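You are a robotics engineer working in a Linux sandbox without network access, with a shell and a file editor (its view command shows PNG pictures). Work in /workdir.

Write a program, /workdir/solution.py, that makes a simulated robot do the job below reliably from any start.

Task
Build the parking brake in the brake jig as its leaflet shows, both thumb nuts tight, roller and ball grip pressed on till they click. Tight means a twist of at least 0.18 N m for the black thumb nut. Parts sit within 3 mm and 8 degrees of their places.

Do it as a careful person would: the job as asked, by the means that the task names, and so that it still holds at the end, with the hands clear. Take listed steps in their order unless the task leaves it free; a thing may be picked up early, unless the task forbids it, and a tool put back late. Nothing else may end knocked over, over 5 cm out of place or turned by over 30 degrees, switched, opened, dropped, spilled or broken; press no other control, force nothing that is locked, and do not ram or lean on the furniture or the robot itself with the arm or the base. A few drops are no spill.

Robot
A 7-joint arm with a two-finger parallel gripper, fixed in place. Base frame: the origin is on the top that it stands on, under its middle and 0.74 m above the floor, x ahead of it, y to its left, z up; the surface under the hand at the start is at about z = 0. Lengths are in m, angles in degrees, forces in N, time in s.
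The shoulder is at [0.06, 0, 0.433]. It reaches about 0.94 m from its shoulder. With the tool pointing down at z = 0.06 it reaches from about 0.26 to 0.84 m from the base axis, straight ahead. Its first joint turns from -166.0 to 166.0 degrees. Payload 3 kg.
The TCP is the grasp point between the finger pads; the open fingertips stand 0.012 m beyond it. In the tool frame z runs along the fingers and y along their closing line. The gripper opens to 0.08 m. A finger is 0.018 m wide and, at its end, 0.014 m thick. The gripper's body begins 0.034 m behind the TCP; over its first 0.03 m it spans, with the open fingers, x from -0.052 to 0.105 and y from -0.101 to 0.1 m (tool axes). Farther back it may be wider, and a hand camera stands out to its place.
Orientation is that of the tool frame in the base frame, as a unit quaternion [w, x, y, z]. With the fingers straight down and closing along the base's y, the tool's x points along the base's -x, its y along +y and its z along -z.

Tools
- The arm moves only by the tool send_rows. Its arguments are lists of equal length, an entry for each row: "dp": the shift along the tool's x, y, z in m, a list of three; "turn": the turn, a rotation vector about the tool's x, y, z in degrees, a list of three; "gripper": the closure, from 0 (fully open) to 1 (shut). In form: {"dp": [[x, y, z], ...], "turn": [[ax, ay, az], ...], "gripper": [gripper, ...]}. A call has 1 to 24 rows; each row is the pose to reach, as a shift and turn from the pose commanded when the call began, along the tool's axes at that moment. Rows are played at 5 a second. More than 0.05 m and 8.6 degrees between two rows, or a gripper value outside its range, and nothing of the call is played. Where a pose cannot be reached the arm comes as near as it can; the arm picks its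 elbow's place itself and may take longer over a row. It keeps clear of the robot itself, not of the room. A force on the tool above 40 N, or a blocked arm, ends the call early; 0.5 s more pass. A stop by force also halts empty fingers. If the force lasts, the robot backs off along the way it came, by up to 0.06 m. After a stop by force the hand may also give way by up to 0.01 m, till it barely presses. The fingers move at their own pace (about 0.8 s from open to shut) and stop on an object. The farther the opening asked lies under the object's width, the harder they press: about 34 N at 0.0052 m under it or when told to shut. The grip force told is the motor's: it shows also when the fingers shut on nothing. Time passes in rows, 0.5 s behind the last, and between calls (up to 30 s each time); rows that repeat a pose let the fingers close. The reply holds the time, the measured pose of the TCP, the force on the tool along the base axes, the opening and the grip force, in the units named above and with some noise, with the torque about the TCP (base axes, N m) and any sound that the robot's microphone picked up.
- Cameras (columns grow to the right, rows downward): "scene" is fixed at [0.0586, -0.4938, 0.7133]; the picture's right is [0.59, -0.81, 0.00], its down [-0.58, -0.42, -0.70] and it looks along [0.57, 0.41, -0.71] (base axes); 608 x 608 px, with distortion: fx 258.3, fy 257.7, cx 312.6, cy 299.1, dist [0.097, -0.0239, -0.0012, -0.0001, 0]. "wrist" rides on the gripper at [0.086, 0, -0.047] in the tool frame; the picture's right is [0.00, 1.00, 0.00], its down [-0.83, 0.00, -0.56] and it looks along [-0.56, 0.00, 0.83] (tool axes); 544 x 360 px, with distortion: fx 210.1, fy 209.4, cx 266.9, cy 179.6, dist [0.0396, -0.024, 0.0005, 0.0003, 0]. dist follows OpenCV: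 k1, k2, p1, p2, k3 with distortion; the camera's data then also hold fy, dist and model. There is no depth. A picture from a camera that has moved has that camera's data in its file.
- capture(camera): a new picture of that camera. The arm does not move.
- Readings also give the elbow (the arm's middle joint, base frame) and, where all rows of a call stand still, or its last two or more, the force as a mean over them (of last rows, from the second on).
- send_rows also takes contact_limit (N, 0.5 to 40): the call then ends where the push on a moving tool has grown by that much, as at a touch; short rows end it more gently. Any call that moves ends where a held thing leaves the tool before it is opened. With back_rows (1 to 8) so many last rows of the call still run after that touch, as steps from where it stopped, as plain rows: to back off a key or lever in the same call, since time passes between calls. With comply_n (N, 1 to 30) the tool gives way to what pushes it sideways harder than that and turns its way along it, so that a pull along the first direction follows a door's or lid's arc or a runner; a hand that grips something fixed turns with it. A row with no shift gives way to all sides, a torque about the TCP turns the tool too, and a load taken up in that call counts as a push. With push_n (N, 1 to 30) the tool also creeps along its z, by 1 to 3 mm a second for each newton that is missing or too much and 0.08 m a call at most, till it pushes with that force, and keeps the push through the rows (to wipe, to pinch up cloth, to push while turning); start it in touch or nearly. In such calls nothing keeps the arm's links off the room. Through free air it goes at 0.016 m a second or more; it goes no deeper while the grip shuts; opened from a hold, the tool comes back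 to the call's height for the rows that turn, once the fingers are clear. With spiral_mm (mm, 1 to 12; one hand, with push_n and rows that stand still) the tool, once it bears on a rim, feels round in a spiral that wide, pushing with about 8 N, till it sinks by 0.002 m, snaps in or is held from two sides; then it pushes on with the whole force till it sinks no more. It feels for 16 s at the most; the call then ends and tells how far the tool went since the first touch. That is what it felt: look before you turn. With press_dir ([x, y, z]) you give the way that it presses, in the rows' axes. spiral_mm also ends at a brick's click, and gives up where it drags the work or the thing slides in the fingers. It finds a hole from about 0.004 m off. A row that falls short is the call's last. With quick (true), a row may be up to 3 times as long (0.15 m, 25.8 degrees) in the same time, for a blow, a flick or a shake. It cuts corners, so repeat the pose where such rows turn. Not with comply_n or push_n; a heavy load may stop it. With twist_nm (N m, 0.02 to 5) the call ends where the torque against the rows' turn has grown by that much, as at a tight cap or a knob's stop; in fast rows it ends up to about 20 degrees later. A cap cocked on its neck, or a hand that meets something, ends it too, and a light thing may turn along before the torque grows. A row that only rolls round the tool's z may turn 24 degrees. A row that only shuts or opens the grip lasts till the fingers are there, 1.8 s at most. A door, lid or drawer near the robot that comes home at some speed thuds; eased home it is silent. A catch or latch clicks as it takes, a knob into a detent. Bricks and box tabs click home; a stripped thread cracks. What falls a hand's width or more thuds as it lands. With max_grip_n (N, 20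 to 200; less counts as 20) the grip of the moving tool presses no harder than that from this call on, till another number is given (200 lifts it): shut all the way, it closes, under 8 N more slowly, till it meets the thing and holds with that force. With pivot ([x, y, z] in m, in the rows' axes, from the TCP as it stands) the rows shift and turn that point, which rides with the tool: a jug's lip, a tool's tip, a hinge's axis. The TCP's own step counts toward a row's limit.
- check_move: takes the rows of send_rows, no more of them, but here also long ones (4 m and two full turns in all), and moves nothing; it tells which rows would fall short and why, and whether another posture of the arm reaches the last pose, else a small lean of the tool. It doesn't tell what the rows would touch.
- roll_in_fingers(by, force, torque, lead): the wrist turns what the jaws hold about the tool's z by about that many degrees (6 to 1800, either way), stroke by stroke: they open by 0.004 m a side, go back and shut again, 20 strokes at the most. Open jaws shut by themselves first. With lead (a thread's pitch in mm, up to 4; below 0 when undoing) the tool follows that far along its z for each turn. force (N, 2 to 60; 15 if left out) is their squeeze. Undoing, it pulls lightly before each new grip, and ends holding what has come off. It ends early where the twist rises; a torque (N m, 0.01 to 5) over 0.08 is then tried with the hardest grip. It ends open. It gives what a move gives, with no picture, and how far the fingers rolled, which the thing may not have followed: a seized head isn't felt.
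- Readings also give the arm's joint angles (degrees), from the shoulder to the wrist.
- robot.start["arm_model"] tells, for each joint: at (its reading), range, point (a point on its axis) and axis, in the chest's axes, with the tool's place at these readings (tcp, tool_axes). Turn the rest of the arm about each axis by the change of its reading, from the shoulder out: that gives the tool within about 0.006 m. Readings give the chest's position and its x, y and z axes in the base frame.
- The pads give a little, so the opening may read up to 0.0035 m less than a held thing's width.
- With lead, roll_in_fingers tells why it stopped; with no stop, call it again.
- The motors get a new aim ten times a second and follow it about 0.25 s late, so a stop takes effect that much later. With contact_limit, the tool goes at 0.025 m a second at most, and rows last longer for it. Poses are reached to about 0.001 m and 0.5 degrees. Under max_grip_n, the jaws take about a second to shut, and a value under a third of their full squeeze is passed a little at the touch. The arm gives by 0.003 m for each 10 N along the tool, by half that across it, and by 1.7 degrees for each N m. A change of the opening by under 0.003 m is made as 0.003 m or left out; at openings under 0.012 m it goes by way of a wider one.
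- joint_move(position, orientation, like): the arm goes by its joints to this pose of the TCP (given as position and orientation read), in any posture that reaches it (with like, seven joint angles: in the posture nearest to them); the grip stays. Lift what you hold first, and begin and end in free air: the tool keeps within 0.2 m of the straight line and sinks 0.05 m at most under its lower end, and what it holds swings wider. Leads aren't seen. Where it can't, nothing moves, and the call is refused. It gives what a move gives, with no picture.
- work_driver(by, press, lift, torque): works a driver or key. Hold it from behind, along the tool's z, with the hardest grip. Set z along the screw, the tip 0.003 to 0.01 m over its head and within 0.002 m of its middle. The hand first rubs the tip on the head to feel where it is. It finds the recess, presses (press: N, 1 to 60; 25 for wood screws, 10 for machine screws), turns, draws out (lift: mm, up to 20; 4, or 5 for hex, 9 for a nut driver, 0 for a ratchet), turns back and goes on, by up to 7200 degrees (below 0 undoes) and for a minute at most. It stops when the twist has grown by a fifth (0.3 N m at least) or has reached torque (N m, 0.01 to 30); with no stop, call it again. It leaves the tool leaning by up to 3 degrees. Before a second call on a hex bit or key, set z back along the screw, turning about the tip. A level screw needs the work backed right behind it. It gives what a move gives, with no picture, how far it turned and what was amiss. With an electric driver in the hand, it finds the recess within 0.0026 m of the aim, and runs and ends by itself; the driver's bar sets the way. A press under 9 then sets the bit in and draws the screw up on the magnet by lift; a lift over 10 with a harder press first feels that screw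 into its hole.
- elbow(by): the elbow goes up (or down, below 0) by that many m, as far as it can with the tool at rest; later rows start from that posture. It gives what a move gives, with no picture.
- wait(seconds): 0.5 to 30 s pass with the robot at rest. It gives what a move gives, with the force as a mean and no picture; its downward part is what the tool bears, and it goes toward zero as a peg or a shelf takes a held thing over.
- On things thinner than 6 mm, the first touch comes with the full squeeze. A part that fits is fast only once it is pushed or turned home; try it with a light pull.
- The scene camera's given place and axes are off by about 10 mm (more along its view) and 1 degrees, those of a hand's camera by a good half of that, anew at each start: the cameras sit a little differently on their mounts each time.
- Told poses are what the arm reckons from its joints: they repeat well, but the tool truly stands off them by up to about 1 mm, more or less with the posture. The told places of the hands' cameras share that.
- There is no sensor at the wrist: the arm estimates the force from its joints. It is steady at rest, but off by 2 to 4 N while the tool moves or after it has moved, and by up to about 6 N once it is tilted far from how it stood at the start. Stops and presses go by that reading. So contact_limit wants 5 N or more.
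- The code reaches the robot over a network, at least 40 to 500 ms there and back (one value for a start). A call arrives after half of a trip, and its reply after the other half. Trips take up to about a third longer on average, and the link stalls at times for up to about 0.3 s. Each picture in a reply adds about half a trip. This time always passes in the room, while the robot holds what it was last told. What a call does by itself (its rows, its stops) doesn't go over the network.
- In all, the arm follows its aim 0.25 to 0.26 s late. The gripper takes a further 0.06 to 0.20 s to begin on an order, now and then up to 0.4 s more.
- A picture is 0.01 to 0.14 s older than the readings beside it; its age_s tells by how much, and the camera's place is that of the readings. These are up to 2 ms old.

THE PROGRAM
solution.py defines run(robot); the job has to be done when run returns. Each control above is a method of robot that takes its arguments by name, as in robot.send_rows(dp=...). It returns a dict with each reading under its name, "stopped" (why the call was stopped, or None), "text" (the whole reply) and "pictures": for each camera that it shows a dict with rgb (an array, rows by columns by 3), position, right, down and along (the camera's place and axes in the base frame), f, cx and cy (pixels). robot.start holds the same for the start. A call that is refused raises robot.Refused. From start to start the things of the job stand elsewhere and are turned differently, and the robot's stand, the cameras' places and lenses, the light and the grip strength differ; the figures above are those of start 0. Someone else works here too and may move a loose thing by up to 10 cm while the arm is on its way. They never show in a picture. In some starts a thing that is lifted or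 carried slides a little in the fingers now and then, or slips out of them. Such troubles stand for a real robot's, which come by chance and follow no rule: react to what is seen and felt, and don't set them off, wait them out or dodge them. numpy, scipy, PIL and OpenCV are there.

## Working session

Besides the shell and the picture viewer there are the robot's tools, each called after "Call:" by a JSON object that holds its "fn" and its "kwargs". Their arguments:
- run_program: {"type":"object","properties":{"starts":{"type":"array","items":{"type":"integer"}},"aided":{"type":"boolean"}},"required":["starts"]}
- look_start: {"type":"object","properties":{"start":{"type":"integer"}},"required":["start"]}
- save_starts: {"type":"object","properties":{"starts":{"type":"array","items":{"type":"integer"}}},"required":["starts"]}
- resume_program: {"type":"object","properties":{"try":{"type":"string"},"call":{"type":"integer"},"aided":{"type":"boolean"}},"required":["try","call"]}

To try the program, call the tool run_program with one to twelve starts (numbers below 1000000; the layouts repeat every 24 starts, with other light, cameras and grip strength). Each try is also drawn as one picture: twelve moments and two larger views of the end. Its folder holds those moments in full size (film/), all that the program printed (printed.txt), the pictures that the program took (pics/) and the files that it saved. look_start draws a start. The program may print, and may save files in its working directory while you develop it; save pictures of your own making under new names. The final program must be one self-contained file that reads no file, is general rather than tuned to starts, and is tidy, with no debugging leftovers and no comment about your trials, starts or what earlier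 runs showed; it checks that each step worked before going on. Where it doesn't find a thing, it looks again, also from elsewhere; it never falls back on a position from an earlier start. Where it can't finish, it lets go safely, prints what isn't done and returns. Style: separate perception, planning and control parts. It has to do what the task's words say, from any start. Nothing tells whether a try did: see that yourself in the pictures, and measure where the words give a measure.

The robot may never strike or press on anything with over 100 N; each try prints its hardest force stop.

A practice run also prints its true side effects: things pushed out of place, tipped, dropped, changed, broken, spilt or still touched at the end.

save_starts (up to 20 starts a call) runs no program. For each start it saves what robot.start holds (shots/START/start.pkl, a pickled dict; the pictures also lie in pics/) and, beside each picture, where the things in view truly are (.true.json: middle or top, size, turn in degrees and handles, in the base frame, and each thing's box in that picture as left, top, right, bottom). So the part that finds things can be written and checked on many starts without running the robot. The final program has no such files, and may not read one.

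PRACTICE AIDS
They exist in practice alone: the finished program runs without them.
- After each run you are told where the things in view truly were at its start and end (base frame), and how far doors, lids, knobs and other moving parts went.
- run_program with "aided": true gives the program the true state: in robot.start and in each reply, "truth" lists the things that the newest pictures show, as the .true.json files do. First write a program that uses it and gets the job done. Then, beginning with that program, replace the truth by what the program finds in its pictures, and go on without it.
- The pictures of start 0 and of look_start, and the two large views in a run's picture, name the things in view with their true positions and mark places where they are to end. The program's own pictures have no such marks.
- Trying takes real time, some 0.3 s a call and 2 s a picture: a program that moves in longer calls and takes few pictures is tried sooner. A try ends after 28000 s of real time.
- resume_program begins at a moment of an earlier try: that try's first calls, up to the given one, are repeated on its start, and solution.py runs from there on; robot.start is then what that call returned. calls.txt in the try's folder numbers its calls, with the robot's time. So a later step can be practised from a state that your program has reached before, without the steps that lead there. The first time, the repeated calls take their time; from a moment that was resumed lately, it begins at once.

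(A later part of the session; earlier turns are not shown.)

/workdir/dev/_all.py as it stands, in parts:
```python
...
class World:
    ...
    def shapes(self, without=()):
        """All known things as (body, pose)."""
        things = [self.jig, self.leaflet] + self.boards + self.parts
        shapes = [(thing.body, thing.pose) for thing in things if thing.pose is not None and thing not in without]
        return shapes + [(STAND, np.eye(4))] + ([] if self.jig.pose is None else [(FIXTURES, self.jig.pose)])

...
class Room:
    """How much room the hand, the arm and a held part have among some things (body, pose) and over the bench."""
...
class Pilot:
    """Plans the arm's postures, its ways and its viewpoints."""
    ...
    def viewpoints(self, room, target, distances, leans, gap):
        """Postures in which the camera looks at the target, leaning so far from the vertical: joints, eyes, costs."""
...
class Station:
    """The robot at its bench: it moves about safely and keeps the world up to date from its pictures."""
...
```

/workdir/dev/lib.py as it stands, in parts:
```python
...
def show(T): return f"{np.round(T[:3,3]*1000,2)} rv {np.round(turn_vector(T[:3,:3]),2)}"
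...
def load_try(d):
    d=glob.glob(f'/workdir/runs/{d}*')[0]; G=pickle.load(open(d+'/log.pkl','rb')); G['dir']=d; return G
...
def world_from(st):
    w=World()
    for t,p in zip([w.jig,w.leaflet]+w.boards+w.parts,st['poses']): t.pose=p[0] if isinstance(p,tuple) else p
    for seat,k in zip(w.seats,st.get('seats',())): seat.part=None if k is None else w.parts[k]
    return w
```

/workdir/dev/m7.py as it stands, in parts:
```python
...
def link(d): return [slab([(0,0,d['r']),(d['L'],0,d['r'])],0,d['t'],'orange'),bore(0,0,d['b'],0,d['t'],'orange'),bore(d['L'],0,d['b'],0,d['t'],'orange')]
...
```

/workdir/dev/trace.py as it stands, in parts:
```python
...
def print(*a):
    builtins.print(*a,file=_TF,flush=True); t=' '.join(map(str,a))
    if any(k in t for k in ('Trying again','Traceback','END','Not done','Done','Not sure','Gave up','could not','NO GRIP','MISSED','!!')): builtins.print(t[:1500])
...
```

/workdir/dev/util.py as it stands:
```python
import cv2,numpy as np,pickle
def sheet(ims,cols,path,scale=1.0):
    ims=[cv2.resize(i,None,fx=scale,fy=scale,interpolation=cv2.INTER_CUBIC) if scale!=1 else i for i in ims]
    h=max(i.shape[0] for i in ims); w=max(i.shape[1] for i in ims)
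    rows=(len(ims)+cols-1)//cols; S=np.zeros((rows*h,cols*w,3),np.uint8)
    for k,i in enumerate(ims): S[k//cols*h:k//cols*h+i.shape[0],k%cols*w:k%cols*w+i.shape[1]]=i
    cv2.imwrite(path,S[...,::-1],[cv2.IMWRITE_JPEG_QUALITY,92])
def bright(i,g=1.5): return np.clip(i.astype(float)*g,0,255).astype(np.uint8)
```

```bash
cd /workdir; cat dev/lib.py dev/v1.py; ls runs | tail -15; grep -n "link" runs/022_start103/trace.txt | head -30; cat src/b2_seats.py
```

```text
import sys,glob,pickle,time,os
sys.path[:0]=['/workdir/dev']
from util import *
_src=''.join(open(f).read() for f in sorted(glob.glob('/workdir/src/*.py')))
open('/workdir/dev/_all.py','w').write(_src)
from _all import *
np.set_printoptions(suppress=True,linewidth=170,precision=2)
def survey(s): return pickle.load(open(glob.glob(f'/workdir/runs/0[01][09]_start{s}/log.pkl')[0],'rb'))
def show(T): return f"{np.round(T[:3,3]*1000,2)} rv {np.round(turn_vector(T[:3,:3]),2)}"
COL=dict(bench=(70,100,140),wood=(200,170,110),green=(0,130,0),blue=(0,0,255),red=(255,0,0),orange=(255,130,0),black=(0,0,0),grey=(255,255,255))
def classmap(v):
    L=np.stack([v.likeness(m) for m in COL]+[np.full(v.rgb.shape[:2],.3)],2)
    return (L/L.sum(2,keepdims=True))**2@np.array(list(COL.values())+[(255,0,255)])/((L/L.sum(2,keepdims=True))**2).sum(2,keepdims=True)
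def draw(v,items,scale=4,margin=8,gain=1.5,crop=None,size=None,others=()):
    U=[]
    for body,T in items:
        idx=body.outline(apply(inverse(T),v.eye),T[2,:3],3000)[0]; P=apply(T,body.edge_points[idx]); U.append(v.project(P)[0][v.sees(P,others)])
    U=np.vstack(U)
    if crop: x0,y0,x1,y1=crop
    elif not len(U): x0,y0,x1,y1=0,0,*v.rgb.shape[1::-1]
    else: x0,y0=np.maximum(U.min(0)-margin,0).astype(int); x1,y1=np.minimum(U.max(0)+margin,v.rgb.shape[1::-1]).astype(int)
    if size: scale=size/max(x1-x0,y1-y0)
    im=cv2.resize(bright(v.rgb[y0:y1,x0:x1],gain),None,fx=scale,fy=scale,interpolation=cv2.INTER_CUBIC); w=2 if scale>2.5 else 1
    for u in U:
        x,y=np.round((u-[x0,y0]+.5)*scale-.5-(w-1)/2).astype(int); im[max(y,0):max(y+w,0),max(x,0):max(x+w,0)]=(255,255,0)
    return im
def ray(v,u):
    K=np.array([[v.focal[0],0,v.centre[0]],[0,v.focal[1],v.centre[1]],[0,0,1]])
    x=cv2.undistortPoints(np.array([[u]],float),K,v.distortion)[0,0]
    return v.eye,v.pose[:3,:3]@unit([x[0],x[1],1])
def tri(obs):
    A=np.zeros((3,3));b=np.zeros(3)
    for v,u in obs:
        o,d=ray(v,u); M=np.eye(3)-np.outer(d,d); A+=M; b+=M@o
    return np.linalg.solve(A,b)
def onplane(v,u,J,axis,val):
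    o,d=ray(v,u); o=apply(inverse(J),o); d=d@J[:3,:3]; return (o+d*(val/1000-o[axis])/d[axis])*1000
def fit_dims(make,dims,groups,free,reaches=(2,1.5,1,1,1),dsig=1.5):
    """groups: [T,views,slack(,others)] one pose each"""
    d0=dict(dims); dims=dict(dims); nf=len(free); n=nf+6*len(groups); acc=np.zeros(n)
    L=np.diag(1/np.r_[[dsig]*nf,np.concatenate([g[2] for g in groups])]**2)
    for reach in reaches:
        so=make(dims); body=Body(so,surface_step=.05); D=[]
        for k in free:
            s2=make({**dims,k:dims[k]+0.02}); disp=np.zeros_like(body.edge_points)
            for j,(a,b) in enumerate(zip(so,s2)):
                sel=body.edge_solid==j
                if not sel.any() or (a.corners.shape==b.corners.shape and np.allclose(a.corners,b.corners,atol=1e-9)): continue
                N=body.edge_normals[sel]; P=body.edge_points[sel]; off=np.zeros((len(P),2))
                for f in (0,1):
                    pl=b.planes[(N[:,f]@b.planes[:,:3].T).argmax(1)]; off[:,f]=-((P*pl[:,:3]).sum(1)+pl[:,3])
                    pl=a.planes[(N[:,f]@a.planes[:,:3].T).argmax(1)]; off[:,f]+=((P*pl[:,:3]).sum(1)+pl[:,3])
                disp[sel]=np.einsum('nij,nj->ni',np.linalg.pinv(N),off)/0.02
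            D.append(disp)
        D=np.stack(D,1); from scipy.spatial import cKDTree; tree=cKDTree(body.edge_points); H=L.copy(); b=-L@acc
        for j,g in enumerate(groups):
            T=g[0]
            for v in g[1]:
                o=Outline(v,body,T,g[3] if len(g)>3 else (),2000)
                if not len(o.points): continue
                P,A,d,w,_=o.match(T,reach); J=np.zeros((len(P),n)); J[:,:nf]=np.einsum('nfi,ni->nf',D[tree.query(o.points)[1]],A@T[:3,:3])
                J[:,nf+6*j:nf+6*j+6]=motion_rates(P,A,T[:3,3]); H+=J.T@(J*w[:,None]); b+=J.T@(w*d)
        st=np.linalg.solve(H,b); acc+=st
        for k,x in zip(free,st): dims[k]+=x
        for j,g in enumerate(groups): g[0]=nudged(g[0],st[nf+6*j:nf+6*j+6],g[0][:3,3])
    print({k:round(float(dims[k]),2) for k in free})
    return dims,Body(make(dims),surface_step=.05)
TN={'mount':'studded brake mount','bush':'flanged bronze bush','lever':'long blue brake lever','shoe arm':'silver shoe arm','link':'orange toggle link','collar':'white nylon collar','cover':'grey brake cover','thumb nut':'black thumb nut','roller':'fluted shoe roller','ball grip':'red ball grip','first board':'first brake kitting board','second board':'second brake kitting board','leaflet':'brake leaflet'}
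def truth_of(L):
    d={}
    for l in L:
        for t in l['truth'] or []: d[t['name'],tuple(np.round(t['centre'],2))]=t
    return list(d.values())
def err(kind,T,truth):
    c=apply(T,kind.body.centre); ts=[t for t in truth if t['name']==TN[kind.name]]
    if not ts: return 999,0,0
    t=min(ts,key=lambda t:np.linalg.norm(c-t['centre'])); tilt=angle_between(T[:3,2],EZ)
    return np.linalg.norm(c-t['centre'])*1000,tilt,t['tilt']
def survey2(s):
    J,X,b,n,L=pickle.load(open(sorted(glob.glob(f'/workdir/runs/*_start{s}/log.pkl'))[-1],'rb'))
    vs=[View(l['pic'],b,X) for l in L]
    for v in vs: v.hand=fingers(v.told@inverse(CAMERA),.08)
    return J,vs,n,L

def fit_pose(body,frame,views,others=(),**o): return Fit([(body,frame)],views,others,**o).pose
def agreement(body,frame,views,others=()):
    f=Fit([(body,frame)],views,others,reaches=()); return f.share,f.shown
import json
def load_try(d):
    d=glob.glob(f'/workdir/runs/{d}*')[0]; G=pickle.load(open(d+'/log.pkl','rb')); G['dir']=d; return G
def view_of(G,m):
    if isinstance(m,int): m=next(x for x in G['views'] if x['n']==m)
    f=sorted(glob.glob(G['dir']+'/pics/*_wrist.png'),key=lambda f:int(f.split('/')[-1].split('_')[0]))[[x['n'] for x in G['views']].index(m['n'])-len(G['views'])][:-4]; p=json.load(open(f+'.json')); p['rgb']=cv2.imread(f+'.png')[...,::-1].copy()
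    v=View(p,m['state']['bench'],m['state']['mounting'] if m['n']>30 else G['views'][-1]['state']['mounting']); v.hand=fingers(v.tool,m['gap']); v.meta=m; return v
def world_from(st):
    w=World()
    for t,p in zip([w.jig,w.leaflet]+w.boards+w.parts,st['poses']): t.pose=p[0] if isinstance(p,tuple) else p
    for seat,k in zip(w.seats,st.get('seats',())): seat.part=None if k is None else w.parts[k]
    return w
"""v1.py TRY n1 n2 .. : views nearest to those calls with the believed world drawn"""
from lib import *
G=load_try(sys.argv[1]); ims=[]
for n in sys.argv[2:]:
    m=min(G['views'],key=lambda m:abs(m['n']-int(n))); v=view_of(G,m); w=world_from(m['state'])
    items=[(p.body,p.pose) for p in w.parts if p.pose is not None and p is not (w.parts[m['state']['held']] if m['state']['held'] is not None else None)]
    if m['state']['held'] is not None: items.append((w.parts[m['state']['held']].body,v.tool@m['state']['held_at']))
    z=float(os.environ.get('Z',1.2)); c=tuple(map(int,os.environ.get('C','0,0,544,360').split(',')))
    im=draw(v,items,scale=z,crop=c) if os.environ.get('D') else cv2.resize(bright(v.rgb[c[1]:c[3],c[0]:c[2]],1.4),None,fx=z,fy=z,interpolation=cv2.INTER_CUBIC)
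    cv2.putText(im,f"{m['n']} {m['tags'][-1] if m['tags'] else ''}",(4,14),0,.5,(255,255,0),1); ims.append(im)
k=int(os.environ.get('K',2))
while len(ims)%k: ims.append(ims[0]*0)
cv2.imwrite('v/a.png',np.vstack([np.hstack(ims[i:i+k]) for i in range(0,len(ims),k)])[...,::-1])
019_start12
020_start15
021_start12
022_start100
022_start101
022_start102
022_start103
022_start104
022_start105
022_start106
022_start107
022_start96
022_start97
022_start98
022_start99
2:    saw link score 0.73/0.65 [233. -86.  22.] err[-0.2  -0.2  -0.34] tilt 0/0
173:#606 t1549 cpu190 build_in link
174:  #606 t1549 cpu190 take link link
175:    MISSED link score 0.00/0.00  err[-0.2  -0.2  -0.34] tilt 0/0
176:  #606 t1549 cpu190 find_again link
177:    MISSED link score 0.00/0.00  
178:    saw link score 0.71/0.62 [233. -86.  22.] err[-0.35 -0.13 -0.29] tilt 0/0
179:    MISSED link score 0.00/0.00  err[-0.35 -0.13 -0.29] tilt 0/0
180:  #651 t1622 cpu198 find_again link
181:    MISSED link score 0.00/0.00  
182:    saw link score 0.72/0.63 [233. -86.  22.] err[-0.16 -0.27 -0.41] tilt 0/0
183:    MISSED link score 0.00/0.00  err[-0.16 -0.27 -0.41] tilt 0/0
184:  #699 t1714 cpu206 find_again link
185:    MISSED link score 0.00/0.00  
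186:    saw link score 0.70/0.59 [233. -86.  22.] err[-0.2  -0.28 -0.36] tilt 0/0
187:Trying again: the link was not found.
189:#744 t1787 cpu213 build_in link
190:  #744 t1787 cpu213 take link link
191:    MISSED link score 0.00/0.00  err[-0.2  -0.28 -0.36] tilt 0/0
192:  #744 t1787 cpu213 find_again link
193:    MISSED link score 0.00/0.00  
194:    saw link score 0.72/0.62 [233. -86.  22.] err[-0.27 -0.23 -0.27] tilt 0/0
195:    MISSED link score 0.00/0.00  err[-0.27 -0.23 -0.27] tilt 0/0
196:  #792 t1875 cpu221 find_again link
197:    MISSED link score 0.00/0.00  
198:    saw link score 0.70/0.62 [233. -86.  22.] err[-0.29 -0.16 -0.39] tilt 0/0
199:    MISSED link score 0.00/0.00  err[-0.29 -0.16 -0.39] tilt 0/0
200:  #837 t1951 cpu229 find_again link
201:    MISSED link score 0.00/0.00  
202:    saw link score 0.71/0.64 [233. -86.  22.] err[-0.26 -0.14 -0.16] tilt 0/0


# ======================================================================================================================
# The leaflet
# ======================================================================================================================

class Seat:
    """One step of the leaflet. place() tells where its part goes, from where the parts before it really sit. The part
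    meets its pins at entry above that, and the tool may lean by so much as it puts the part there. A part that is
    screwed or pressed on slides freely only till it stands off by so much."""
    FIXINGS = {None: (25, 2), 'screw': (6, 9.2), 'press': (12, 4)}

    def __init__(self, name, place, entry, fixing=None):
        self.name, self.place, self.entry, self.fixing, self.part = name, place, entry * MM, fixing, None
        self.lean, self.stand_off = np.multiply(self.FIXINGS[fixing], (1, MM))

    @property
    def pose(self):
        return self.place()


def point_on(thing, x, y, z):
    return apply(thing.pose, np.array([x, y, z]) * MM)


def level_pose(origin, towards):
    return flat_pose(*origin, np.degrees(np.arctan2(*(towards - origin)[1::-1])))


def leaflet_steps(jig):
    """The seats in the leaflet's order."""
    def on(bearer, x, height):
        return lambda: bearer.part.pose @ flat_pose(x * MM, 0, height * MM)

    def between_guides(stud, guides, yaw):
        return lambda: level_pose(point_on(mount.part, stud, 0, 11), point_on(jig, *guides, 0)) @ flat_pose(0, 0, 0, yaw)

    def across_pins():
        first, second = point_on(lever.part, 28, 0, 10), point_on(shoe_arm.part, 40, 0, 10)
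        return level_pose((first + second) / 2, second) @ flat_pose(-LINK_PITCH / 2 * MM, 0, 0)

    def on_both_studs(name, height, fixing=None):
        return [Seat(name, on(mount, stud, height), 50 - height, fixing) for stud in (0, STUD_PITCH)]

    mount = Seat('mount', lambda: jig.pose @ flat_pose(-8 * MM, 5 * MM, 14 * MM), 9.2)
    lever = Seat('lever', between_guides(0, (-63.2, 51.3), 180), 39)
    shoe_arm = Seat('shoe arm', between_guides(STUD_PITCH, (58.05, -52.1), 0), 39)
    return [mount, *on_both_studs('bush', 8), lever, shoe_arm, Seat('link', across_pins, 10.5),
            *on_both_studs('collar', 22), Seat('cover', on(mount, 0, 33), 17),
            *on_both_studs('thumb nut', 39, 'screw'), Seat('roller', on(shoe_arm, 72, 10), 36, 'press'),
            Seat('ball grip', on(lever, -95, 10), 14, 'press')]
```

```bash
cd /workdir/dev; cat > t40.py <<'E'
from lib import *
import pickle
for t in ('022_start103','022_start105'):
    G=load_try(t); n=[k for k in G['states']]; 
    st=G['states'][606] if 606 in G['states'] else G['states'][max(G['states'])]
    w=world_from(st); link=w.parts[0]; print(t, link.centre if link.pose is not None else None, show(w.jig.pose))
    start=pickle.load(open('/workdir/shots/7/start.pkl','rb')); P=Pilot(start)
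    if link.pose is None: continue
    for floor in (0.06,):
        room=Room(w.shapes(),floor)
        for D,Ls in (Station.CLOSE,((.28,.32),(30,40,20,5,52)),((.18,.21,.25,.29),(10,15,25,35,45,60))):
            j,e,c=P.viewpoints(room,link.centre,D,Ls,0.03); print(D,Ls,len(j))
            for a,b,cc in list(zip(j,e,c))[:12]: print('  ',a.round(),(b-link.centre)*1000,round(cc,1))
E
OMP_NUM_THREADS=1 python3 t40.py; sed -n 1,93p ../src/d1_kinematics.py
```

```text
022_start103 [0.2  0.05 0.02] [284.61 279.58   0.08] rv [  0.02   0.02 -90.04]
(0.18, 0.21, 0.25) (30, 40, 20, 5, 52) 0
(0.28, 0.32) (30, 40, 20, 5, 52) 8
   [ -11.   -5.    3.  168.   15.   41. -170.] [ 191.08 -110.32  172.39] 4.1
   [  -5.   -2.   14.  163.    6.   43. -176.] [220.64  -0.   172.39] 3.7
   [  22.   -1.    3.  163.   -3.   43. -182.] [191.08 110.32 172.39] 3.7
   [  41.   -4.   -0.  166.  -12.   41. -188.] [110.32 191.08 172.39] 4.0
   [  -6.   -6.   -4.  163.   11.   47. -169.] [ 218.38 -126.08  197.01] 4.2
   [  -8.   -2.   15.  158.    5.   49. -176.] [252.16  -0.   197.01] 2.2
   [  27.   -2.   -2.  158.   -3.   49. -182.] [218.38 126.08 197.01] 2.2
   [  33.   -5.   10.  161.   -8.   47. -190.] [126.08 218.38 197.01] 4.3
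(0.18, 0.21, 0.25, 0.29) (10, 15, 25, 35, 45, 60) 18
   [   6.   13.    4.  166.    8.   33. -178.] [155.88  -0.    90.  ] 4.2
   [  21.   13.    2.  166.   -8.   34. -180.] [135.    77.94  90.  ] 4.2
   [  29.   12.    5.  168.  -28.   33. -178.] [ 77.94 135.    90.  ] 4.6
   [  -7.    9.    2.  167.   23.   36. -176.] [157.5  -90.93 105.  ] 4.9
   [   8.   11.    1.  163.    8.   39. -178.] [181.87  -0.   105.  ] 4.6
   [  24.   11.    0.  162.   -5.   39. -181.] [157.5   90.93 105.  ] 4.6
   [  36.   10.    2.  165.  -20.   37. -182.] [ 90.93 157.5  105.  ] 4.8
   [ -13.    7.    5.  162.   16.   43. -174.] [ 187.5  -108.25  125.  ] 5.2
   [   3.   10.    5.  158.    5.   45. -176.] [216.51  -0.   125.  ] 3.1
   [  22.   10.    3.  157.   -5.   46. -181.] [187.5  108.25 125.  ] 3.1
   [  44.    8.   -2.  161.  -14.   43. -186.] [108.25 187.5  125.  ] 3.2
   [  60.    4.   -2.  168.  -26.   40. -187.] [  0.   216.51 125.  ] 5.8
022_start105 [ 0.18 -0.04  0.02] [285.22 280.21   0.01] rv [  0.02  -0.01 -90.05]
(0.18, 0.21, 0.25) (30, 40, 20, 5, 52) 0
(0.28, 0.32) (30, 40, 20, 5, 52) 6
   [ -14.   -3.  -11.  166.    3.   42. -176.] [ 191.08 -110.32  172.39] 3.9
   [   0.   -4.   -8.  166.   -5.   42. -182.] [220.64  -0.   172.39] 3.9
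   [ -39.   -8.   -5.  165.    8.   47. -170.] [ 126.08 -218.38  197.01] 4.4
   [ -17.   -4.   -7.  161.    2.   48. -176.] [ 218.38 -126.08  197.01] 2.2
   [   3.   -5.   -9.  161.   -4.   48. -182.] [252.16  -0.   197.01] 2.2
   [  17.   -8.   -4.  165.  -11.   47. -188.] [218.38 126.08 197.01] 4.4
(0.18, 0.21, 0.25, 0.29) (10, 15, 25, 35, 45, 60) 10
   [ -21.   10.   -2.  165.    7.   37. -180.] [157.5  -90.93 105.  ] 4.8
   [  -8.   10.    0.  166.   -7.   37. -181.] [181.87  -0.   105.  ] 4.8
   [ -45.    6.    3.  164.   14.   42. -175.] [ 108.25 -187.5   125.  ] 5.3
   [ -26.    8.    2.  160.    4.   44. -178.] [ 187.5  -108.25  125.  ] 3.1
   [  -3.    8.   -4.  161.   -4.   44. -182.] [216.51  -0.   125.  ] 3.1
   [   5.    6.    6.  164.  -16.   42. -184.] [187.5  108.25 125.  ] 5.3
   [ -35.    5.   -8.  159.   13.   48. -175.] [ 125.57 -217.5   145.  ] 3.8
   [ -25.    7.   -0.  155.    4.   50. -178.] [ 217.5  -125.57  145.  ] 3.7
   [  -4.    7.   -2.  155.   -4.   50. -182.] [251.15  -0.   145.  ] 3.7
   [   8.    5.    6.  159.  -13.   48. -186.] [217.5  125.57 145.  ] 3.8


# ======================================================================================================================
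# Planning: the arm's kinematics
# ======================================================================================================================

class Kinematics:
    """The seven-joint arm. Joint angles are those of the readings."""
    LINKS = ((0, 0.0, 0), (0, 0, -90), (0, 0.316, 90), (0.0825, 0, 90), (-0.0825, 0.384, -90), (0, 0, 90),
             (0.088, 0, 90))
    SIGNS = np.array([1, 1, 1, -1, 1, -1, 1])
    ZEROS = np.array([0, 0, 0, 0, 0, 180, 45])
    TOOL = flat_pose(0, 0, 0.2072, 135)
    POSTURE_WEIGHTS = np.array([0.05, 0, 0.8, 0, 0.6, 0, 0.02])
    # Spheres (link, x, y, z, radius) round the elbow, the forearm and the wrist.
    SPHERES = np.array([
        (3, 0, 0, 0.05, 0.06), (3, 0, 0, -0.05, 0.06), (3, -0.08, 0.08, 0, 0.06), (4, 0, 0, -0.23, 0.058),
        (4, 0, 0.045, -0.18, 0.045), (4, 0, 0.08, -0.12, 0.035), (4, 0, 0.085, -0.06, 0.038), (4, 0, 0.08, 0, 0.052),
        (4, 0, 0.03, 0, 0.052), (5, 0, 0, 0.005, 0.052), (5, 0.088, 0.04, 0, 0.048), (5, 0.088, -0.015, 0, 0.048),
        (6, 0, 0, 0.075, 0.046), (6, 0.035, 0.035, 0.083, 0.026), (6, 0.05, 0.05, 0.083, 0.022)])

    def __init__(self, start):
        model = start['arm_model']
        self.shoulder = np.array(start['chest position']) + model['point'][0]
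        self.low, self.high = np.array(model['range']).T

    def frames(self, joints):
        """The frames of the seven links and of the tool, for one or many sets of joint angles."""
        angles = np.radians(np.asarray(joints) * self.SIGNS + self.ZEROS)
        frame, frames = pose(self.shoulder), []
        for k, (reach, rise, twist) in enumerate(self.LINKS):
            spin = np.zeros(angles.shape[:-1] + (4, 4))
            spin[..., 0, 0] = spin[..., 1, 1] = np.cos(angles[..., k])
            spin[..., 1, 0] = np.sin(angles[..., k])
            spin[..., 0, 1] = -spin[..., 1, 0]
            spin[..., 2, 2], spin[..., 3, 3], spin[..., 2, 3] = 1, 1, rise
            c, s = np.cos(np.radians(twist)), np.sin(np.radians(twist))
            frame = frame @ np.array([[1, 0, 0, reach], [0, c, -s, 0], [0, s, c, 0], [0, 0, 0, 1]]) @ spin
            frames.append(frame)
        return np.stack(frames + [frame @ self.TOOL], -3)

    def tool(self, joints):
        return self.frames(joints)[..., 7, :, :]

    def spheres(self, joints):
        frames = self.frames(joints)[..., self.SPHERES[:, 0].astype(int), :, :]
        return np.einsum('...ij,...j->...i', frames[..., :3, :3], self.SPHERES[:, 1:4]) + frames[..., :3, 3]

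    def awkwardness(self, joints):
        """How far postures are from an upright elbow and a straight wrist, and how near to a joint's end."""
        room = np.minimum(joints - self.low, self.high - joints)
        cost = (np.sum(self.POSTURE_WEIGHTS * (joints / 60) ** 2, -1) + np.sum(np.maximum(0, 1 - room / 14) ** 2, -1) * 1.5
                + np.maximum(0, 1 - joints[..., 3] / 50) ** 2 * 4)
        return np.where(room.min(-1) > 2.5, cost, np.inf)

    def is_easy(self, joints, fold=161):
        """Whether the arm is neither folded up nor twisted."""
        return (joints[..., 3] < fold) & (np.abs(joints[..., 2]) < 45) & (np.abs(joints[..., 4]) < 95)

    def solve(self, tools, wrists):
        """For each tool pose and each of its angles of the last joint, the four postures (not numbers if none)."""
        def spun(axis, angles):
            return Rotation.from_rotvec(np.nan_to_num(angles).reshape(-1, 1) * axis).as_matrix().reshape(angles.shape + (3, 3))

        def times(rotations, vectors):
            return np.einsum('...ij,...j->...i', rotations, vectors)

        upper, fore = -0.0825 - 0.316j, -0.0825 + 0.384j
        q7 = np.radians(wrists + self.ZEROS[6])[..., None]
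        sixth = (tools[:, :3, :3] @ self.TOOL[:3, :3].T)[:, None, None] @ spun(-EZ, q7) @ turn(EX, -90)
        flange = tools[:, :3, 3] - self.TOOL[2, 3] * tools[:, :3, 2]
        back = times(sixth.swapaxes(-1, -2), (self.shoulder - flange)[:, None, None]) + 0.088 * EX
        with np.errstate(invalid='ignore'):
            bend = np.arccos((abs(upper) ** 2 + abs(fore) ** 2 - np.sum(back ** 2, -1)) / (2 * abs(upper * fore)))
            q4 = bend + np.angle(upper) - np.angle(fore)
            chord = upper * np.exp(-1j * q4) - fore
            rise = np.arcsin(chord.imag / np.hypot(back[..., 0], back[..., 1]))
        q6 = np.concatenate([rise, np.pi - rise], -1) - np.arctan2(back[..., 1], back[..., 0])
        back = times(spun(EZ, q6), back) * np.sign(chord.real)[..., None]
        q5 = np.arctan2(back[..., 2], back[..., 0])
        third = sixth @ spun(-EZ, q6) @ spun(-EY, q5) @ spun(-EZ, q4) @ turn(EX, -90)
        q1, q3 = np.arctan2(third[..., 1, 2], third[..., 0, 2]), np.arctan2(third[..., 2, 1], -third[..., 2, 0])
        q2 = np.arccos(np.clip(third[..., 2, 2], -1, 1))
        angles = np.concatenate([np.stack(np.broadcast_arrays(q1 + half, sign * q2, q3 + half, q4, q5, q6, q7), -1)
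                                 for half, sign in ((0, 1), (np.pi, -1))], -2)
        joints, middle = (np.degrees(angles) - self.ZEROS) * self.SIGNS, (self.low + self.high) / 2
        return ((joints - middle + 180) % 360 - 180 + middle).reshape(len(tools), -1, 7)

    def solve_near(self, tool, joints, spread):
        """The easy posture for a tool pose that is nearest to the joint angles, or None."""
        postures = self.solve(tool[None], joints[6] + np.linspace(-spread, spread, 41)[None])[0]
        costs = np.nan_to_num(np.sum((postures - joints) ** 2, 1), nan=np.inf) / (30 * spread) + self.awkwardness(postures)
        return postures[costs.argmin()] if costs.min() < np.inf else None
```

```bash
cd /workdir; cat dev/ctx.sh; for s in 96 97 98 99 100 101 102 103 104 105 106 107; do echo "== $s $(wc -l < runs/022_start$s/trace.txt 2>/dev/null)"; grep -n -E "left the tool|Trying again|SWUNG|NO GRIP|find_again" runs/022_start$s/trace.txt 2>/dev/null| grep -v "link was not found" | grep -v "find_again link" | cut -c1-130 | head -24; done
```

```text
#!/bin/bash
# ctx.sh RUN PATTERN BEFORE AFTER [MAX]
grep -v "view off" /workdir/runs/$1/trace.txt | grep -m ${5:-9} -B$3 -A$4 -E "$2" | cut -c1-${W:-260}
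== 96 1
== 97 6
== 98 6
== 99 361
38:Trying again: the grip on the bush missed.
42:  #229 t612 cpu149 find_again bush
150:    #535 in hand share 0.65 SWUNG moved [ 0.11 -0.16 -1.65] rv[ 0.2 -4.1  0.3] gap 14.4
212:    #688 joint_move {} p[456.6 291.9  92.5] F[-1.4 -0.4 -0.8] M[ 0.06 -0.14  0.17] gap0.0 stopped: the held thing left the too
213:Trying again: the arm was stopped on its way.
215:  #689 t1652 cpu219 find_again thumb nut
255:    #801 joint_move {} p[528.1 105.4 112. ] F[-0.2 -2.6 -2.1] M[0.19 0.04 0.16] gap0.0 heard: thud / stopped: the held thing l
256:Trying again: the arm was stopped on its way.
258:  #802 t2079 cpu236 find_again thumb nut
315:    #955 send_rows {'contact_limit': 20} p[531.3  -5.6  55.1] F[-0.6 -0.8 -3.7] M[0.08 0.02 0.03] gap0.0 turn: [130.0, -290.0]
316:Trying again: the hand caught on something.
318:  #956 t2652 cpu276 find_again ball grip
325:    #997 in hand share 0.57 SWUNG moved [ 1.56 -0.   -1.11] rv[-0.4 -3.1  0.3] gap 29.6
== 100 1
== 101 283
20:    #168 in hand share 0.50 SWUNG moved [ 2.64  0.03 -2.17] rv[ -0.4 -19.6  -0.2] gap 11.2
22:    #170 joint_move {} p[ -39.2 -507.8   71.7] F[ 0.8  3.3 -1.1] M[-0.4  -0.08  0.18] gap0.0 stopped: the held thing left the t
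23:Trying again: the arm was stopped on its way.
25:  #171 t603 cpu137 find_again bush
34:    #217 send_rows {'contact_limit': 9} p[ -44.7 -510.4   54.2] F[ 0.6  2.1 -1.4] M[-0.27  0.05  0.29] gap0.0 turn: [110.0, -30
35:Trying again: something lies where the bush was to be put down.
37:  #219 t711 cpu141 find_again bush
45:    #263 in hand share 0.38 SWUNG moved [-9.58  0.23  4.91] rv[ 0.1  5.3 -0. ] gap 11.6
126:    #487 joint_move {} p[343.3 136.3 103.8] F[ 0.8  0.3 -1.1] M[-0.13 -0.05  0.08] gap0.0 stopped: the held thing left the too
127:Trying again: the arm was stopped on its way.
129:  #488 t1368 cpu176 find_again shoe arm
222:    #754 joint_move {} p[ 283.2 -140.8   97.1] F[ 0.7  0.7 -0.4] M[-0.2  -0.09  0.23] gap0.0 stopped: the held thing left the 
223:Trying again: the arm was stopped on its way.
225:  #755 t2020 cpu229 find_again cover
230:    NO GRIP
231:Trying again: the hand has no room to take the cover.
236:    NO GRIP
237:Trying again: the hand has no room to take the cover.
242:    NO GRIP
243:Trying again: the hand has no room to take the cover.
248:    NO GRIP
249:Trying again: the hand has no room to take the cover.
254:    NO GRIP
255:Trying again: the hand has no room to take the cover.
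== 102 325
20:    #171 in hand share 0.57 SWUNG moved [-2.08 -0.08  1.01] rv[-0.1  5.4  0. ] gap 11.2
37:    #231 send_rows {'contact_limit': 20} p[270.3  97.7  83.2] F[ 0.8 -0.7 -1. ] M[0.02 0.09 0.05] gap0.0 turn: [200.0, -240.0] 
38:Trying again: the hand caught on something.
40:  #232 t617 cpu150 find_again mount
209:Trying again: the thumb nut has moved.
214:  #704 t1790 cpu228 find_again thumb nut
252:    #823 in hand share 0.37 SWUNG moved [-1.67  0.23  0.52] rv[0.4 2.3 0. ] gap 21.1
263:    #854 in hand share 0.39 SWUNG moved [-1.72  0.01  0.59] rv[-0.5  2.1  0.1] gap 21.1
293:    #925 in hand share 0.83 SWUNG moved [1.53 0.03 1.65] rv[ 0.1 15.9 -0.1] gap 29.3
== 103 335
63:    #307 in hand share 0.40 SWUNG moved [-10.31  -0.53   7.06] rv[-0.   8.9  0. ] gap 11.4
73:    #335 in hand share 0.36 SWUNG moved [-7.44 -0.64  1.94] rv[-0.1  9.7  0.1] gap 11.4
76:    #336 joint_move {} p[ 64.  440.1  72.5] F[0.8 1.7 0.7] M[-0.52  0.14  0.03] gap0.0 stopped: the held thing left the tool; t
77:Trying again: the arm was stopped on its way.
79:  #337 t966 cpu156 find_again bush
86:    #378 in hand share 0.37 SWUNG moved [-3.92 -0.47  1.24] rv[-0.1 13.5  0.1] gap 11.4
99:    #409 in hand share 0.40 SWUNG moved [-11.27  -0.7    4.88] rv[0.  8.3 0.1] gap 11.4
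108:    #437 in hand share 0.33 SWUNG moved [-6.9  -0.58  4.21] rv[ 0.2 -5.6 -0. ] gap 11.4
== 104 294
== 105 292
82:    #324 in hand share 0.39 SWUNG moved [-10.36  -0.31   5.8 ] rv[0.3 7.4 0. ] gap 11.5
== 106 8
== 107 335
29:Trying again: the grip on the bush missed.
33:  #211 t626 cpu142 find_again bush
49:    #294 in hand share 0.68 SWUNG moved [-4.86 -0.08  2.81] rv[ 0.2 -1.7  0.5] gap 21.1
224:  #714 t2042 cpu212 find_again thumb nut
229:Trying again: the thumb nut has moved.
234:  #798 t2251 cpu243 find_again thumb nut
```

```bash
cd /workdir; grep -v "view off" runs/022_start103/trace.txt | sed -n '1,100p' | cut -c1-200
```

```text
#0 t0 cpu5 take_stock 
    saw link score 0.73/0.65 [233. -86.  22.] err[-0.2  -0.2  -0.34] tilt 0/0
    saw cover score 0.79/0.60 [230. -16.  20.] err[-0.32 -0.13 -0.97] tilt 0/0
    saw collar score 0.48/0.34 [133. -88.  24.] err[-0.02 -0.2  -0.34] tilt 0/0
    saw collar score 0.57/0.42 [130. -33.  23.] err[-0.15  0.1  -0.49] tilt 0/0
    saw lever score 0.42/0.38 [-265.   51.   30.] err[-0.16  0.13 -0.17] tilt 0/0
    saw ball grip score 0.70/0.66 [373.  24.  15.] err[-0.22 -0.38 -0.04] tilt 81/82
    saw bush score 0.48/0.45 [-290.  132.    6.] err[-0.6   0.39 -0.51] tilt 0/0
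    saw bush score 0.29/0.28 [-205.  168.    6.] err[-0.67  0.24 -0.53] tilt 9/0
    saw mount score 0.62/0.54 [ -92. -188.   25.] err[ 0.01 -0.08 -0.35] tilt 0/0
    saw roller score 0.42/0.37 [41. 42. 25.] err[-0.85 -0.51 -0.16] tilt 91/89
    saw thumb nut score 0.70/0.60 [-97. 197.   7.] err[-0.06 -0.33 -0.49] tilt 0/0
    saw thumb nut score 0.47/0.33 [309.  43.  13.] err[-0.3  -0.48 -0.32] tilt 88/90
    saw shoe arm score 0.65/0.37 [-95. -17.  37.] err[-0.15  0.15  0.5 ] tilt 0/0
#152 t566 cpu135 build_in mount
  #152 t566 cpu135 take roller
    saw roller score 0.38/0.35 [41. 41. 24.] err[-0.94 -0.25 -0.51] tilt 91/89
    grip lean 49 ways 1 w 22.0 cost 9.1 q[-51.  63.  46. 158. -12.  -3.  72.]
    sight [ 0.19 -0.31  0.02] err[-0.75 -0.56 -0.48] tilt 89/89
    #181 in hand share 0.42 moved [ 0.   -0.42  0.11] rv[ 0.  0. -0.] gap 21.1
  #181 t638 cpu140 put_aside 
    #185 in hand share 0.46 moved [-0.03  0.09 -0.09] rv[ 0.  0. -0.] gap 21.1
    #187 send_rows {'contact_limit': 7} p[-41.  497.   37.9] F[-0.1  0.7  0.6] M[-0.16 -0.18  0.13] gap21.1 turn: [290.0, -200.0] / stopped in row 10: touch's line, as far along as the tool got
  #189 t658 cpu141 build_in mount
  #189 t658 cpu141 take shoe arm
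    saw shoe arm score 0.66/0.31 [-95. -17.  37.] err[-0.41  0.13 -0.1 ] tilt 0/0
    grip lean 0 ways 1 w 18.0 cost 6.6 q[ 67.  30.   1. 140.  -2.  10. -51.]
    sight [-0.01  0.17  0.05] err[-0.41  0.3  -0.05] tilt 0/0
    #211 in hand share 0.41 moved [-0.02 -0.08 -0.34] rv[-0.  0.  0.] gap 17.3
  #211 t707 cpu145 put_aside 
    #214 in hand share 0.47 moved [ 0.02 -0.12  0.03] rv[-0.  -0.2  0.2] gap 17.3
  #219 t725 cpu145 build_in mount
  #219 t725 cpu145 take mount mount
    saw mount score 0.63/0.51 [ -93. -188.   25.] err[0.07 0.26 0.03] tilt 0/0
    grip lean 0 ways 1 w 35.7 cost 0.9 q[ 89.  26.   0. 151.  -0.   3. -66.]
    sight [-0.28 -0.17  0.07] err[-0.21  0.09  0.1 ] tilt 0/0
    #240 in hand share 0.44 moved [-0.29 -0.18 -0.39] rv[0.3 0.2 0.2] gap 35.7
  #240 t771 cpu146 put_on mount
    #243 in hand share 0.26 moved [-0.06 -0.06  0.36] rv[-0.  -0.3  0.1] gap 35.7
    #246 in hand share 0.28 moved [ 0.03 -0.1  -0.16] rv[-0.  -0.2 -0. ] gap 35.7
    #248 send_rows {'contact_limit': 7} p[322.5 248.6  43.1] F[-0.7  0.8  1.3] M[-0.13 -0.11 -0.08] gap35.7 turn: [230.0, -230.0] / stopped in row 10: touch's line, as far along as the tool got
    slide_on True off [0.79 0.62 0.36] F[-0.7  0.8  1.3]
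      sits mount True share 0.37 shown 2.8 [-0.72  0.63  0.05] rv[-0.1 -0.2 -0.1]
    built mount [-0.77  0.63 -0.  ] rv[ 0.   0.  -0.1] err[-0.89 -0.7  -0.03] tilt 0/0
#260 t803 cpu147 build_in bush
  #260 t803 cpu147 take bush bush
    saw bush score 0.25/0.25 [-204.  168.    6.] err[-0.15 -0.86 -1.31] tilt 6/0
    grip lean 6 ways 1 w 11.8 cost 6.2 q[ 46.  47.   5. 109.   3.  20. 100.]
    sight [-0.    0.39 -0.03] err[-0.15 -0.47 -1.34] tilt 6/0
    #280 in hand share 0.32 moved [-0.03 -0.1  -1.25] rv[-0.  0.  0.] gap 11.4
  #280 t844 cpu150 put_on bush
  #280 t844 cpu150 put_aside 
    #284 in hand share 0.37 moved [-0.01 -0.21  0.02] rv[-0.  0.  0.] gap 11.4
    #286 send_rows {'contact_limit': 7} p[ 64.6 449.6  16.1] F[-0.3  1.6  2.3] M[-0.13  0.   -0.03] gap11.4 turn: [110.0, -320.0] / stopped in row 11: touch's line, as far along as the tool got
#288 t862 cpu150 build_in bush
  #288 t862 cpu150 take bush bush
    saw bush score 0.33/0.33 [-169. -221.    6.] err[-0.32 -0.11 -0.57] tilt 3/0
    grip lean 3 ways 1 w 11.8 cost 6.3 q[ 93.  33.  -3. 143.  -3.   1. -86.]
    sight [-0.55  0.26 -0.03] err[-0.87  0.16 -0.6 ] tilt 3/0
    #307 in hand share 0.40 SWUNG moved [-10.31  -0.53   7.06] rv[-0.   8.9  0. ] gap 11.4
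  #307 t899 cpu153 put_on bush
  #307 t899 cpu153 put_aside 
    #310 in hand share 0.34 moved [-0.   -0.13 -0.33] rv[-0. -0.  0.] gap 11.4
    #312 send_rows {'contact_limit': 7} p[ 71.  438.7  19.2] F[ 0.4 -0.3  1.7] M[-0.11  0.01  0.08] gap11.4 turn: [240.0, -260.0] / stopped in row 10: touch's line, as far along as the tool got
#314 t916 cpu153 build_in bush
  #314 t916 cpu153 take bush bush
    saw bush score 0.21/0.21 [-159. -214.    5.] err[-0.35 -0.16 -1.37] tilt 3/0
    grip lean 3 ways 1 w 11.8 cost 6.2 q[ 75.  33.   6. 138.  -1.  10.  52.]
    sight [ 0.27  0.29 -0.01] err[-0.08  0.13 -1.38] tilt 3/0
    #335 in hand share 0.36 SWUNG moved [-7.44 -0.64  1.94] rv[-0.1  9.7  0.1] gap 11.4
  #335 t960 cpu156 put_on bush
  #335 t960 cpu156 put_aside 
    #336 joint_move {} p[ 64.  440.1  72.5] F[0.8 1.7 0.7] M[-0.52  0.14  0.03] gap0.0 stopped: the held thing left the tool; the commanded pose is now the measured one
Trying again: the arm was stopped on its way.
#336 t963 cpu156 recover 
  #337 t966 cpu156 find_again bush
    saw bush score 0.31/0.30 [-266. -214.    6.] err[ 0.13 -1.58 -0.46] tilt 12/0
#358 t1006 cpu159 build_in bush
  #358 t1006 cpu159 take bush bush
    saw bush score 0.30/0.30 [-266. -215.    6.] err[-1.26 -0.97 -0.37] tilt 12/0
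    grip lean 2 ways 1 w 11.8 cost 6.4 q[ 85.  40.  -2. 120.  -3.  19.  70.]
    sight [-0.37 -0.02 -0.03] err[-1.63 -1.   -0.4 ] tilt 12/0
    #378 in hand share 0.37 SWUNG moved [-3.92 -0.47  1.24] rv[-0.1 13.5  0.1] gap 11.4
  #378 t1047 cpu162 put_on bush
  #378 t1047 cpu162 put_aside 
    #381 in hand share 0.34 moved [ 0.   -0.07 -0.02] rv[0. 0. 0.] gap 11.4
#386 t1063 cpu162 build_in bush
  #386 t1063 cpu162 take bush bush
    saw bush score 0.26/0.26 [-259. -223.    6.] err[ 0.03 -0.47 -1.15] tilt 2/0
    grip lean 2 ways 1 w 11.8 cost 6.3 q[ 94.  38.   1. 126.  -4.  14. -82.]
    sight [-0.86  0.19 -0.04] err[-0.83 -0.28 -1.19] tilt 2/0
    #402 send_rows {'contact_limit': 7} p[ 62.1 539.5  15.7] F[0.1 0.5 1.8] M[-0.15  0.06 -0.19] gap20.3 turn: [260.0, -160.0] / stopped in row 10: touch's line, as far along as the tool got
    #406 in hand share 0.22 moved [-0.02  0.19 -0.52] rv[ 0.  0. -0.] gap 11.6
  #406 t1103 cpu165 put_on bush
  #406 t1103 cpu165 put_aside 
    #409 in hand share 0.40 SWUNG moved [-11.27  -0.7    4.88] rv[0.  8.3 0.1] gap 11.4
#413 t1118 cpu165 build_in bush
  #413 t1118 cpu165 take bush bush
    saw bush score 0.24/0.24 [-258. -222.    6.] err[-0.86  0.18 -0.71] tilt 12/0
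    grip lean 12 ways 1 w 11.8 cost 6.4 q[ 90.  45.   1. 106.  -4.  40.  -7.]
```

```bash
cd /workdir/dev; python3 - <<'E'
from lib import *
G=load_try('022_start103')
print([ (m['n'],m['tags'][-1]) for m in G['views'] if 286<m['n']<312])
E
D=1 C=200,110,340,330 Z=2.5 K=4 python3 v1.py 022_start103 291 295 298 301 307 310 335 409
```

```text
[(291, 'inspect bush'), (294, 'inspect bush'), (297, 'inspect bush'), (301, 'sight bush'), (307, 'take bush bush'), (310, 'put_aside ')]
```

View /workdir/dev/v/a.png

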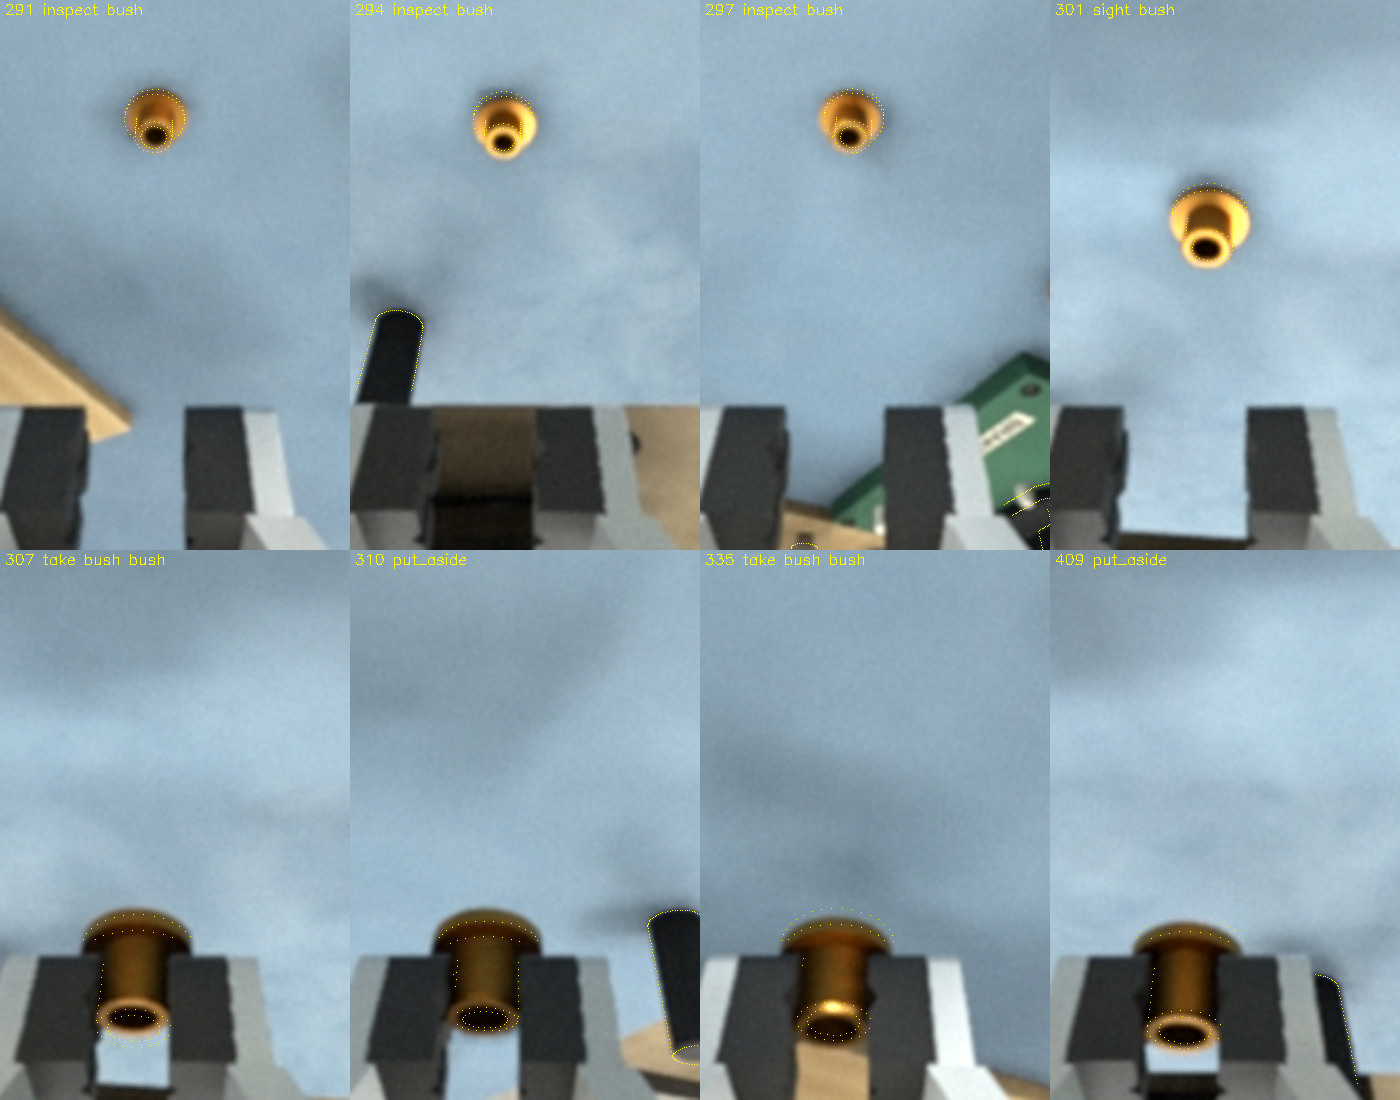

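```bash
cd /workdir/dev; python3 - <<'E'
from lib import *
import collections
D=collections.defaultdict(collections.Counter)
for s in range(24):
    for f in glob.glob(f'/workdir/shots/{s}/pics/*scene.true.json'):
        d=json.load(open(f)); d=d if isinstance(d,list) else d.get('things',d)
        for t in d:
            if t.get('tilt',0)==0 and 'size' in t: D[t['name']][tuple(np.round(np.array(t['size'])*1000,1))]+=1
for k,v in D.items(): print(k,v.most_common(4))
E
grep -n -i "bush" ../src/b1_shapes.py; grep -n "in hand" ../runs/022_start104/trace.txt | head -20
```

```text
studded brake mount [((np.float64(83.0), np.float64(64.0), np.float64(50.0)), 19)]
flanged bronze bush [((np.float64(19.0), np.float64(19.0), np.float64(14.0)), 45)]
white nylon collar [((np.float64(17.0), np.float64(17.0), np.float64(11.0)), 45)]
silver shoe arm [((np.float64(93.0), np.float64(24.0), np.float64(46.0)), 13)]
orange toggle link [((np.float64(62.0), np.float64(16.0), np.float64(7.0)), 24)]
grey brake cover [((np.float64(82.0), np.float64(42.0), np.float64(6.0)), 24)]
black thumb nut [((np.float64(25.0), np.float64(25.0), np.float64(16.0)), 47)]
first brake kitting board [((np.float64(190.0), np.float64(230.0), np.float64(23.0)), 21)]
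brake leaflet [((np.float64(420.0), np.float64(193.0), np.float64(265.0)), 15)]
second brake kitting board [((np.float64(190.0), np.float64(230.0), np.float64(23.0)), 9)]
long blue brake lever [((np.float64(141.0), np.float64(24.0), np.float64(24.0)), 13)]
68:BUSH = Body([pin(0, 0, 10, 0, 3, 'orange'), pin(0, 0, 5.9, 3, 13.6, 'orange')] + bores([0], 4.1, 13.6, 'orange'))
147:    Kind('mount', MOUNT, 'black'), Kind('bush', BUSH, 'orange', round_=True), Kind('lever', LEVER, 'blue'),
20:    #180 in hand share 0.23 moved [-0.06  0.28 -1.05] rv[ 0. -0.  0.] gap 20.8
22:    #184 in hand share 0.40 moved [-0.09 -0.1   0.22] rv[ 0. -0.  0.] gap 20.8
29:    #210 in hand share 0.35 moved [-0.02  0.21 -0.78] rv[-0. -0. -0.] gap 24.9
31:    #213 in hand share 0.51 moved [-0.04  0.04 -0.03] rv[-0. -0. -0.] gap 24.9
38:    #237 in hand share 0.57 moved [ 0.08  0.18 -0.29] rv[-0.1 -0.3  0.1] gap 17.5
40:    #240 in hand share 0.52 moved [-0.04 -0.12 -0.04] rv[ 0.   0.2 -0.1] gap 17.5
46:    #267 in hand share 0.50 moved [-0.12  0.12  0.23] rv[-0.1 -0.2  0.2] gap 35.9
48:    #270 in hand share 0.35 moved [-0.06 -0.15  0.07] rv[-0.   0.1  0.2] gap 35.9
50:    #273 in hand share 0.31 moved [ 0.01 -0.06  0.08] rv[0.1 0.1 0.1] gap 35.9
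62:    #304 in hand share 0.57 moved [-0.03  0.24 -0.01] rv[-0.  0.  0.] gap 11.1
64:    #308 in hand share 0.33 moved [-0.   -0.11 -0.07] rv[ 0.  0. -0.] gap 11.1
66:    #311 in hand share 0.34 moved [-0.    0.01  0.01] rv[ 0.  0. -0.] gap 11.1
78:    #340 in hand share 0.44 moved [-0.04  0.18 -0.74] rv[ 0.  0. -0.] gap 11.6
80:    #344 in hand share 0.39 moved [-0.03  0.07 -0.  ] rv[0. 0. 0.] gap 11.6
82:    #347 in hand share 0.39 moved [-0.03  0.04  0.13] rv[0. 0. 0.] gap 11.6
94:    #379 in hand share 0.60 moved [-0.08  0.12 -0.04] rv[-0.2  0.1  0.1] gap 17.5
96:    #382 in hand share 0.58 moved [0.05 0.06 0.11] rv[-0.1  0.1 -0. ] gap 17.5
98:    #385 in hand share 0.61 moved [ 0.03  0.03 -0.11] rv[ 0.1 -0.1 -0. ] gap 17.5
110:    #419 in hand share 0.60 moved [ 0.06  0.19 -0.53] rv[ 0.1 -0.2 -0. ] gap 17.4
112:    #422 in hand share 0.58 moved [-0.03  0.03 -0.15] rv[-0.1  0.2  0.1] gap 17.4
```

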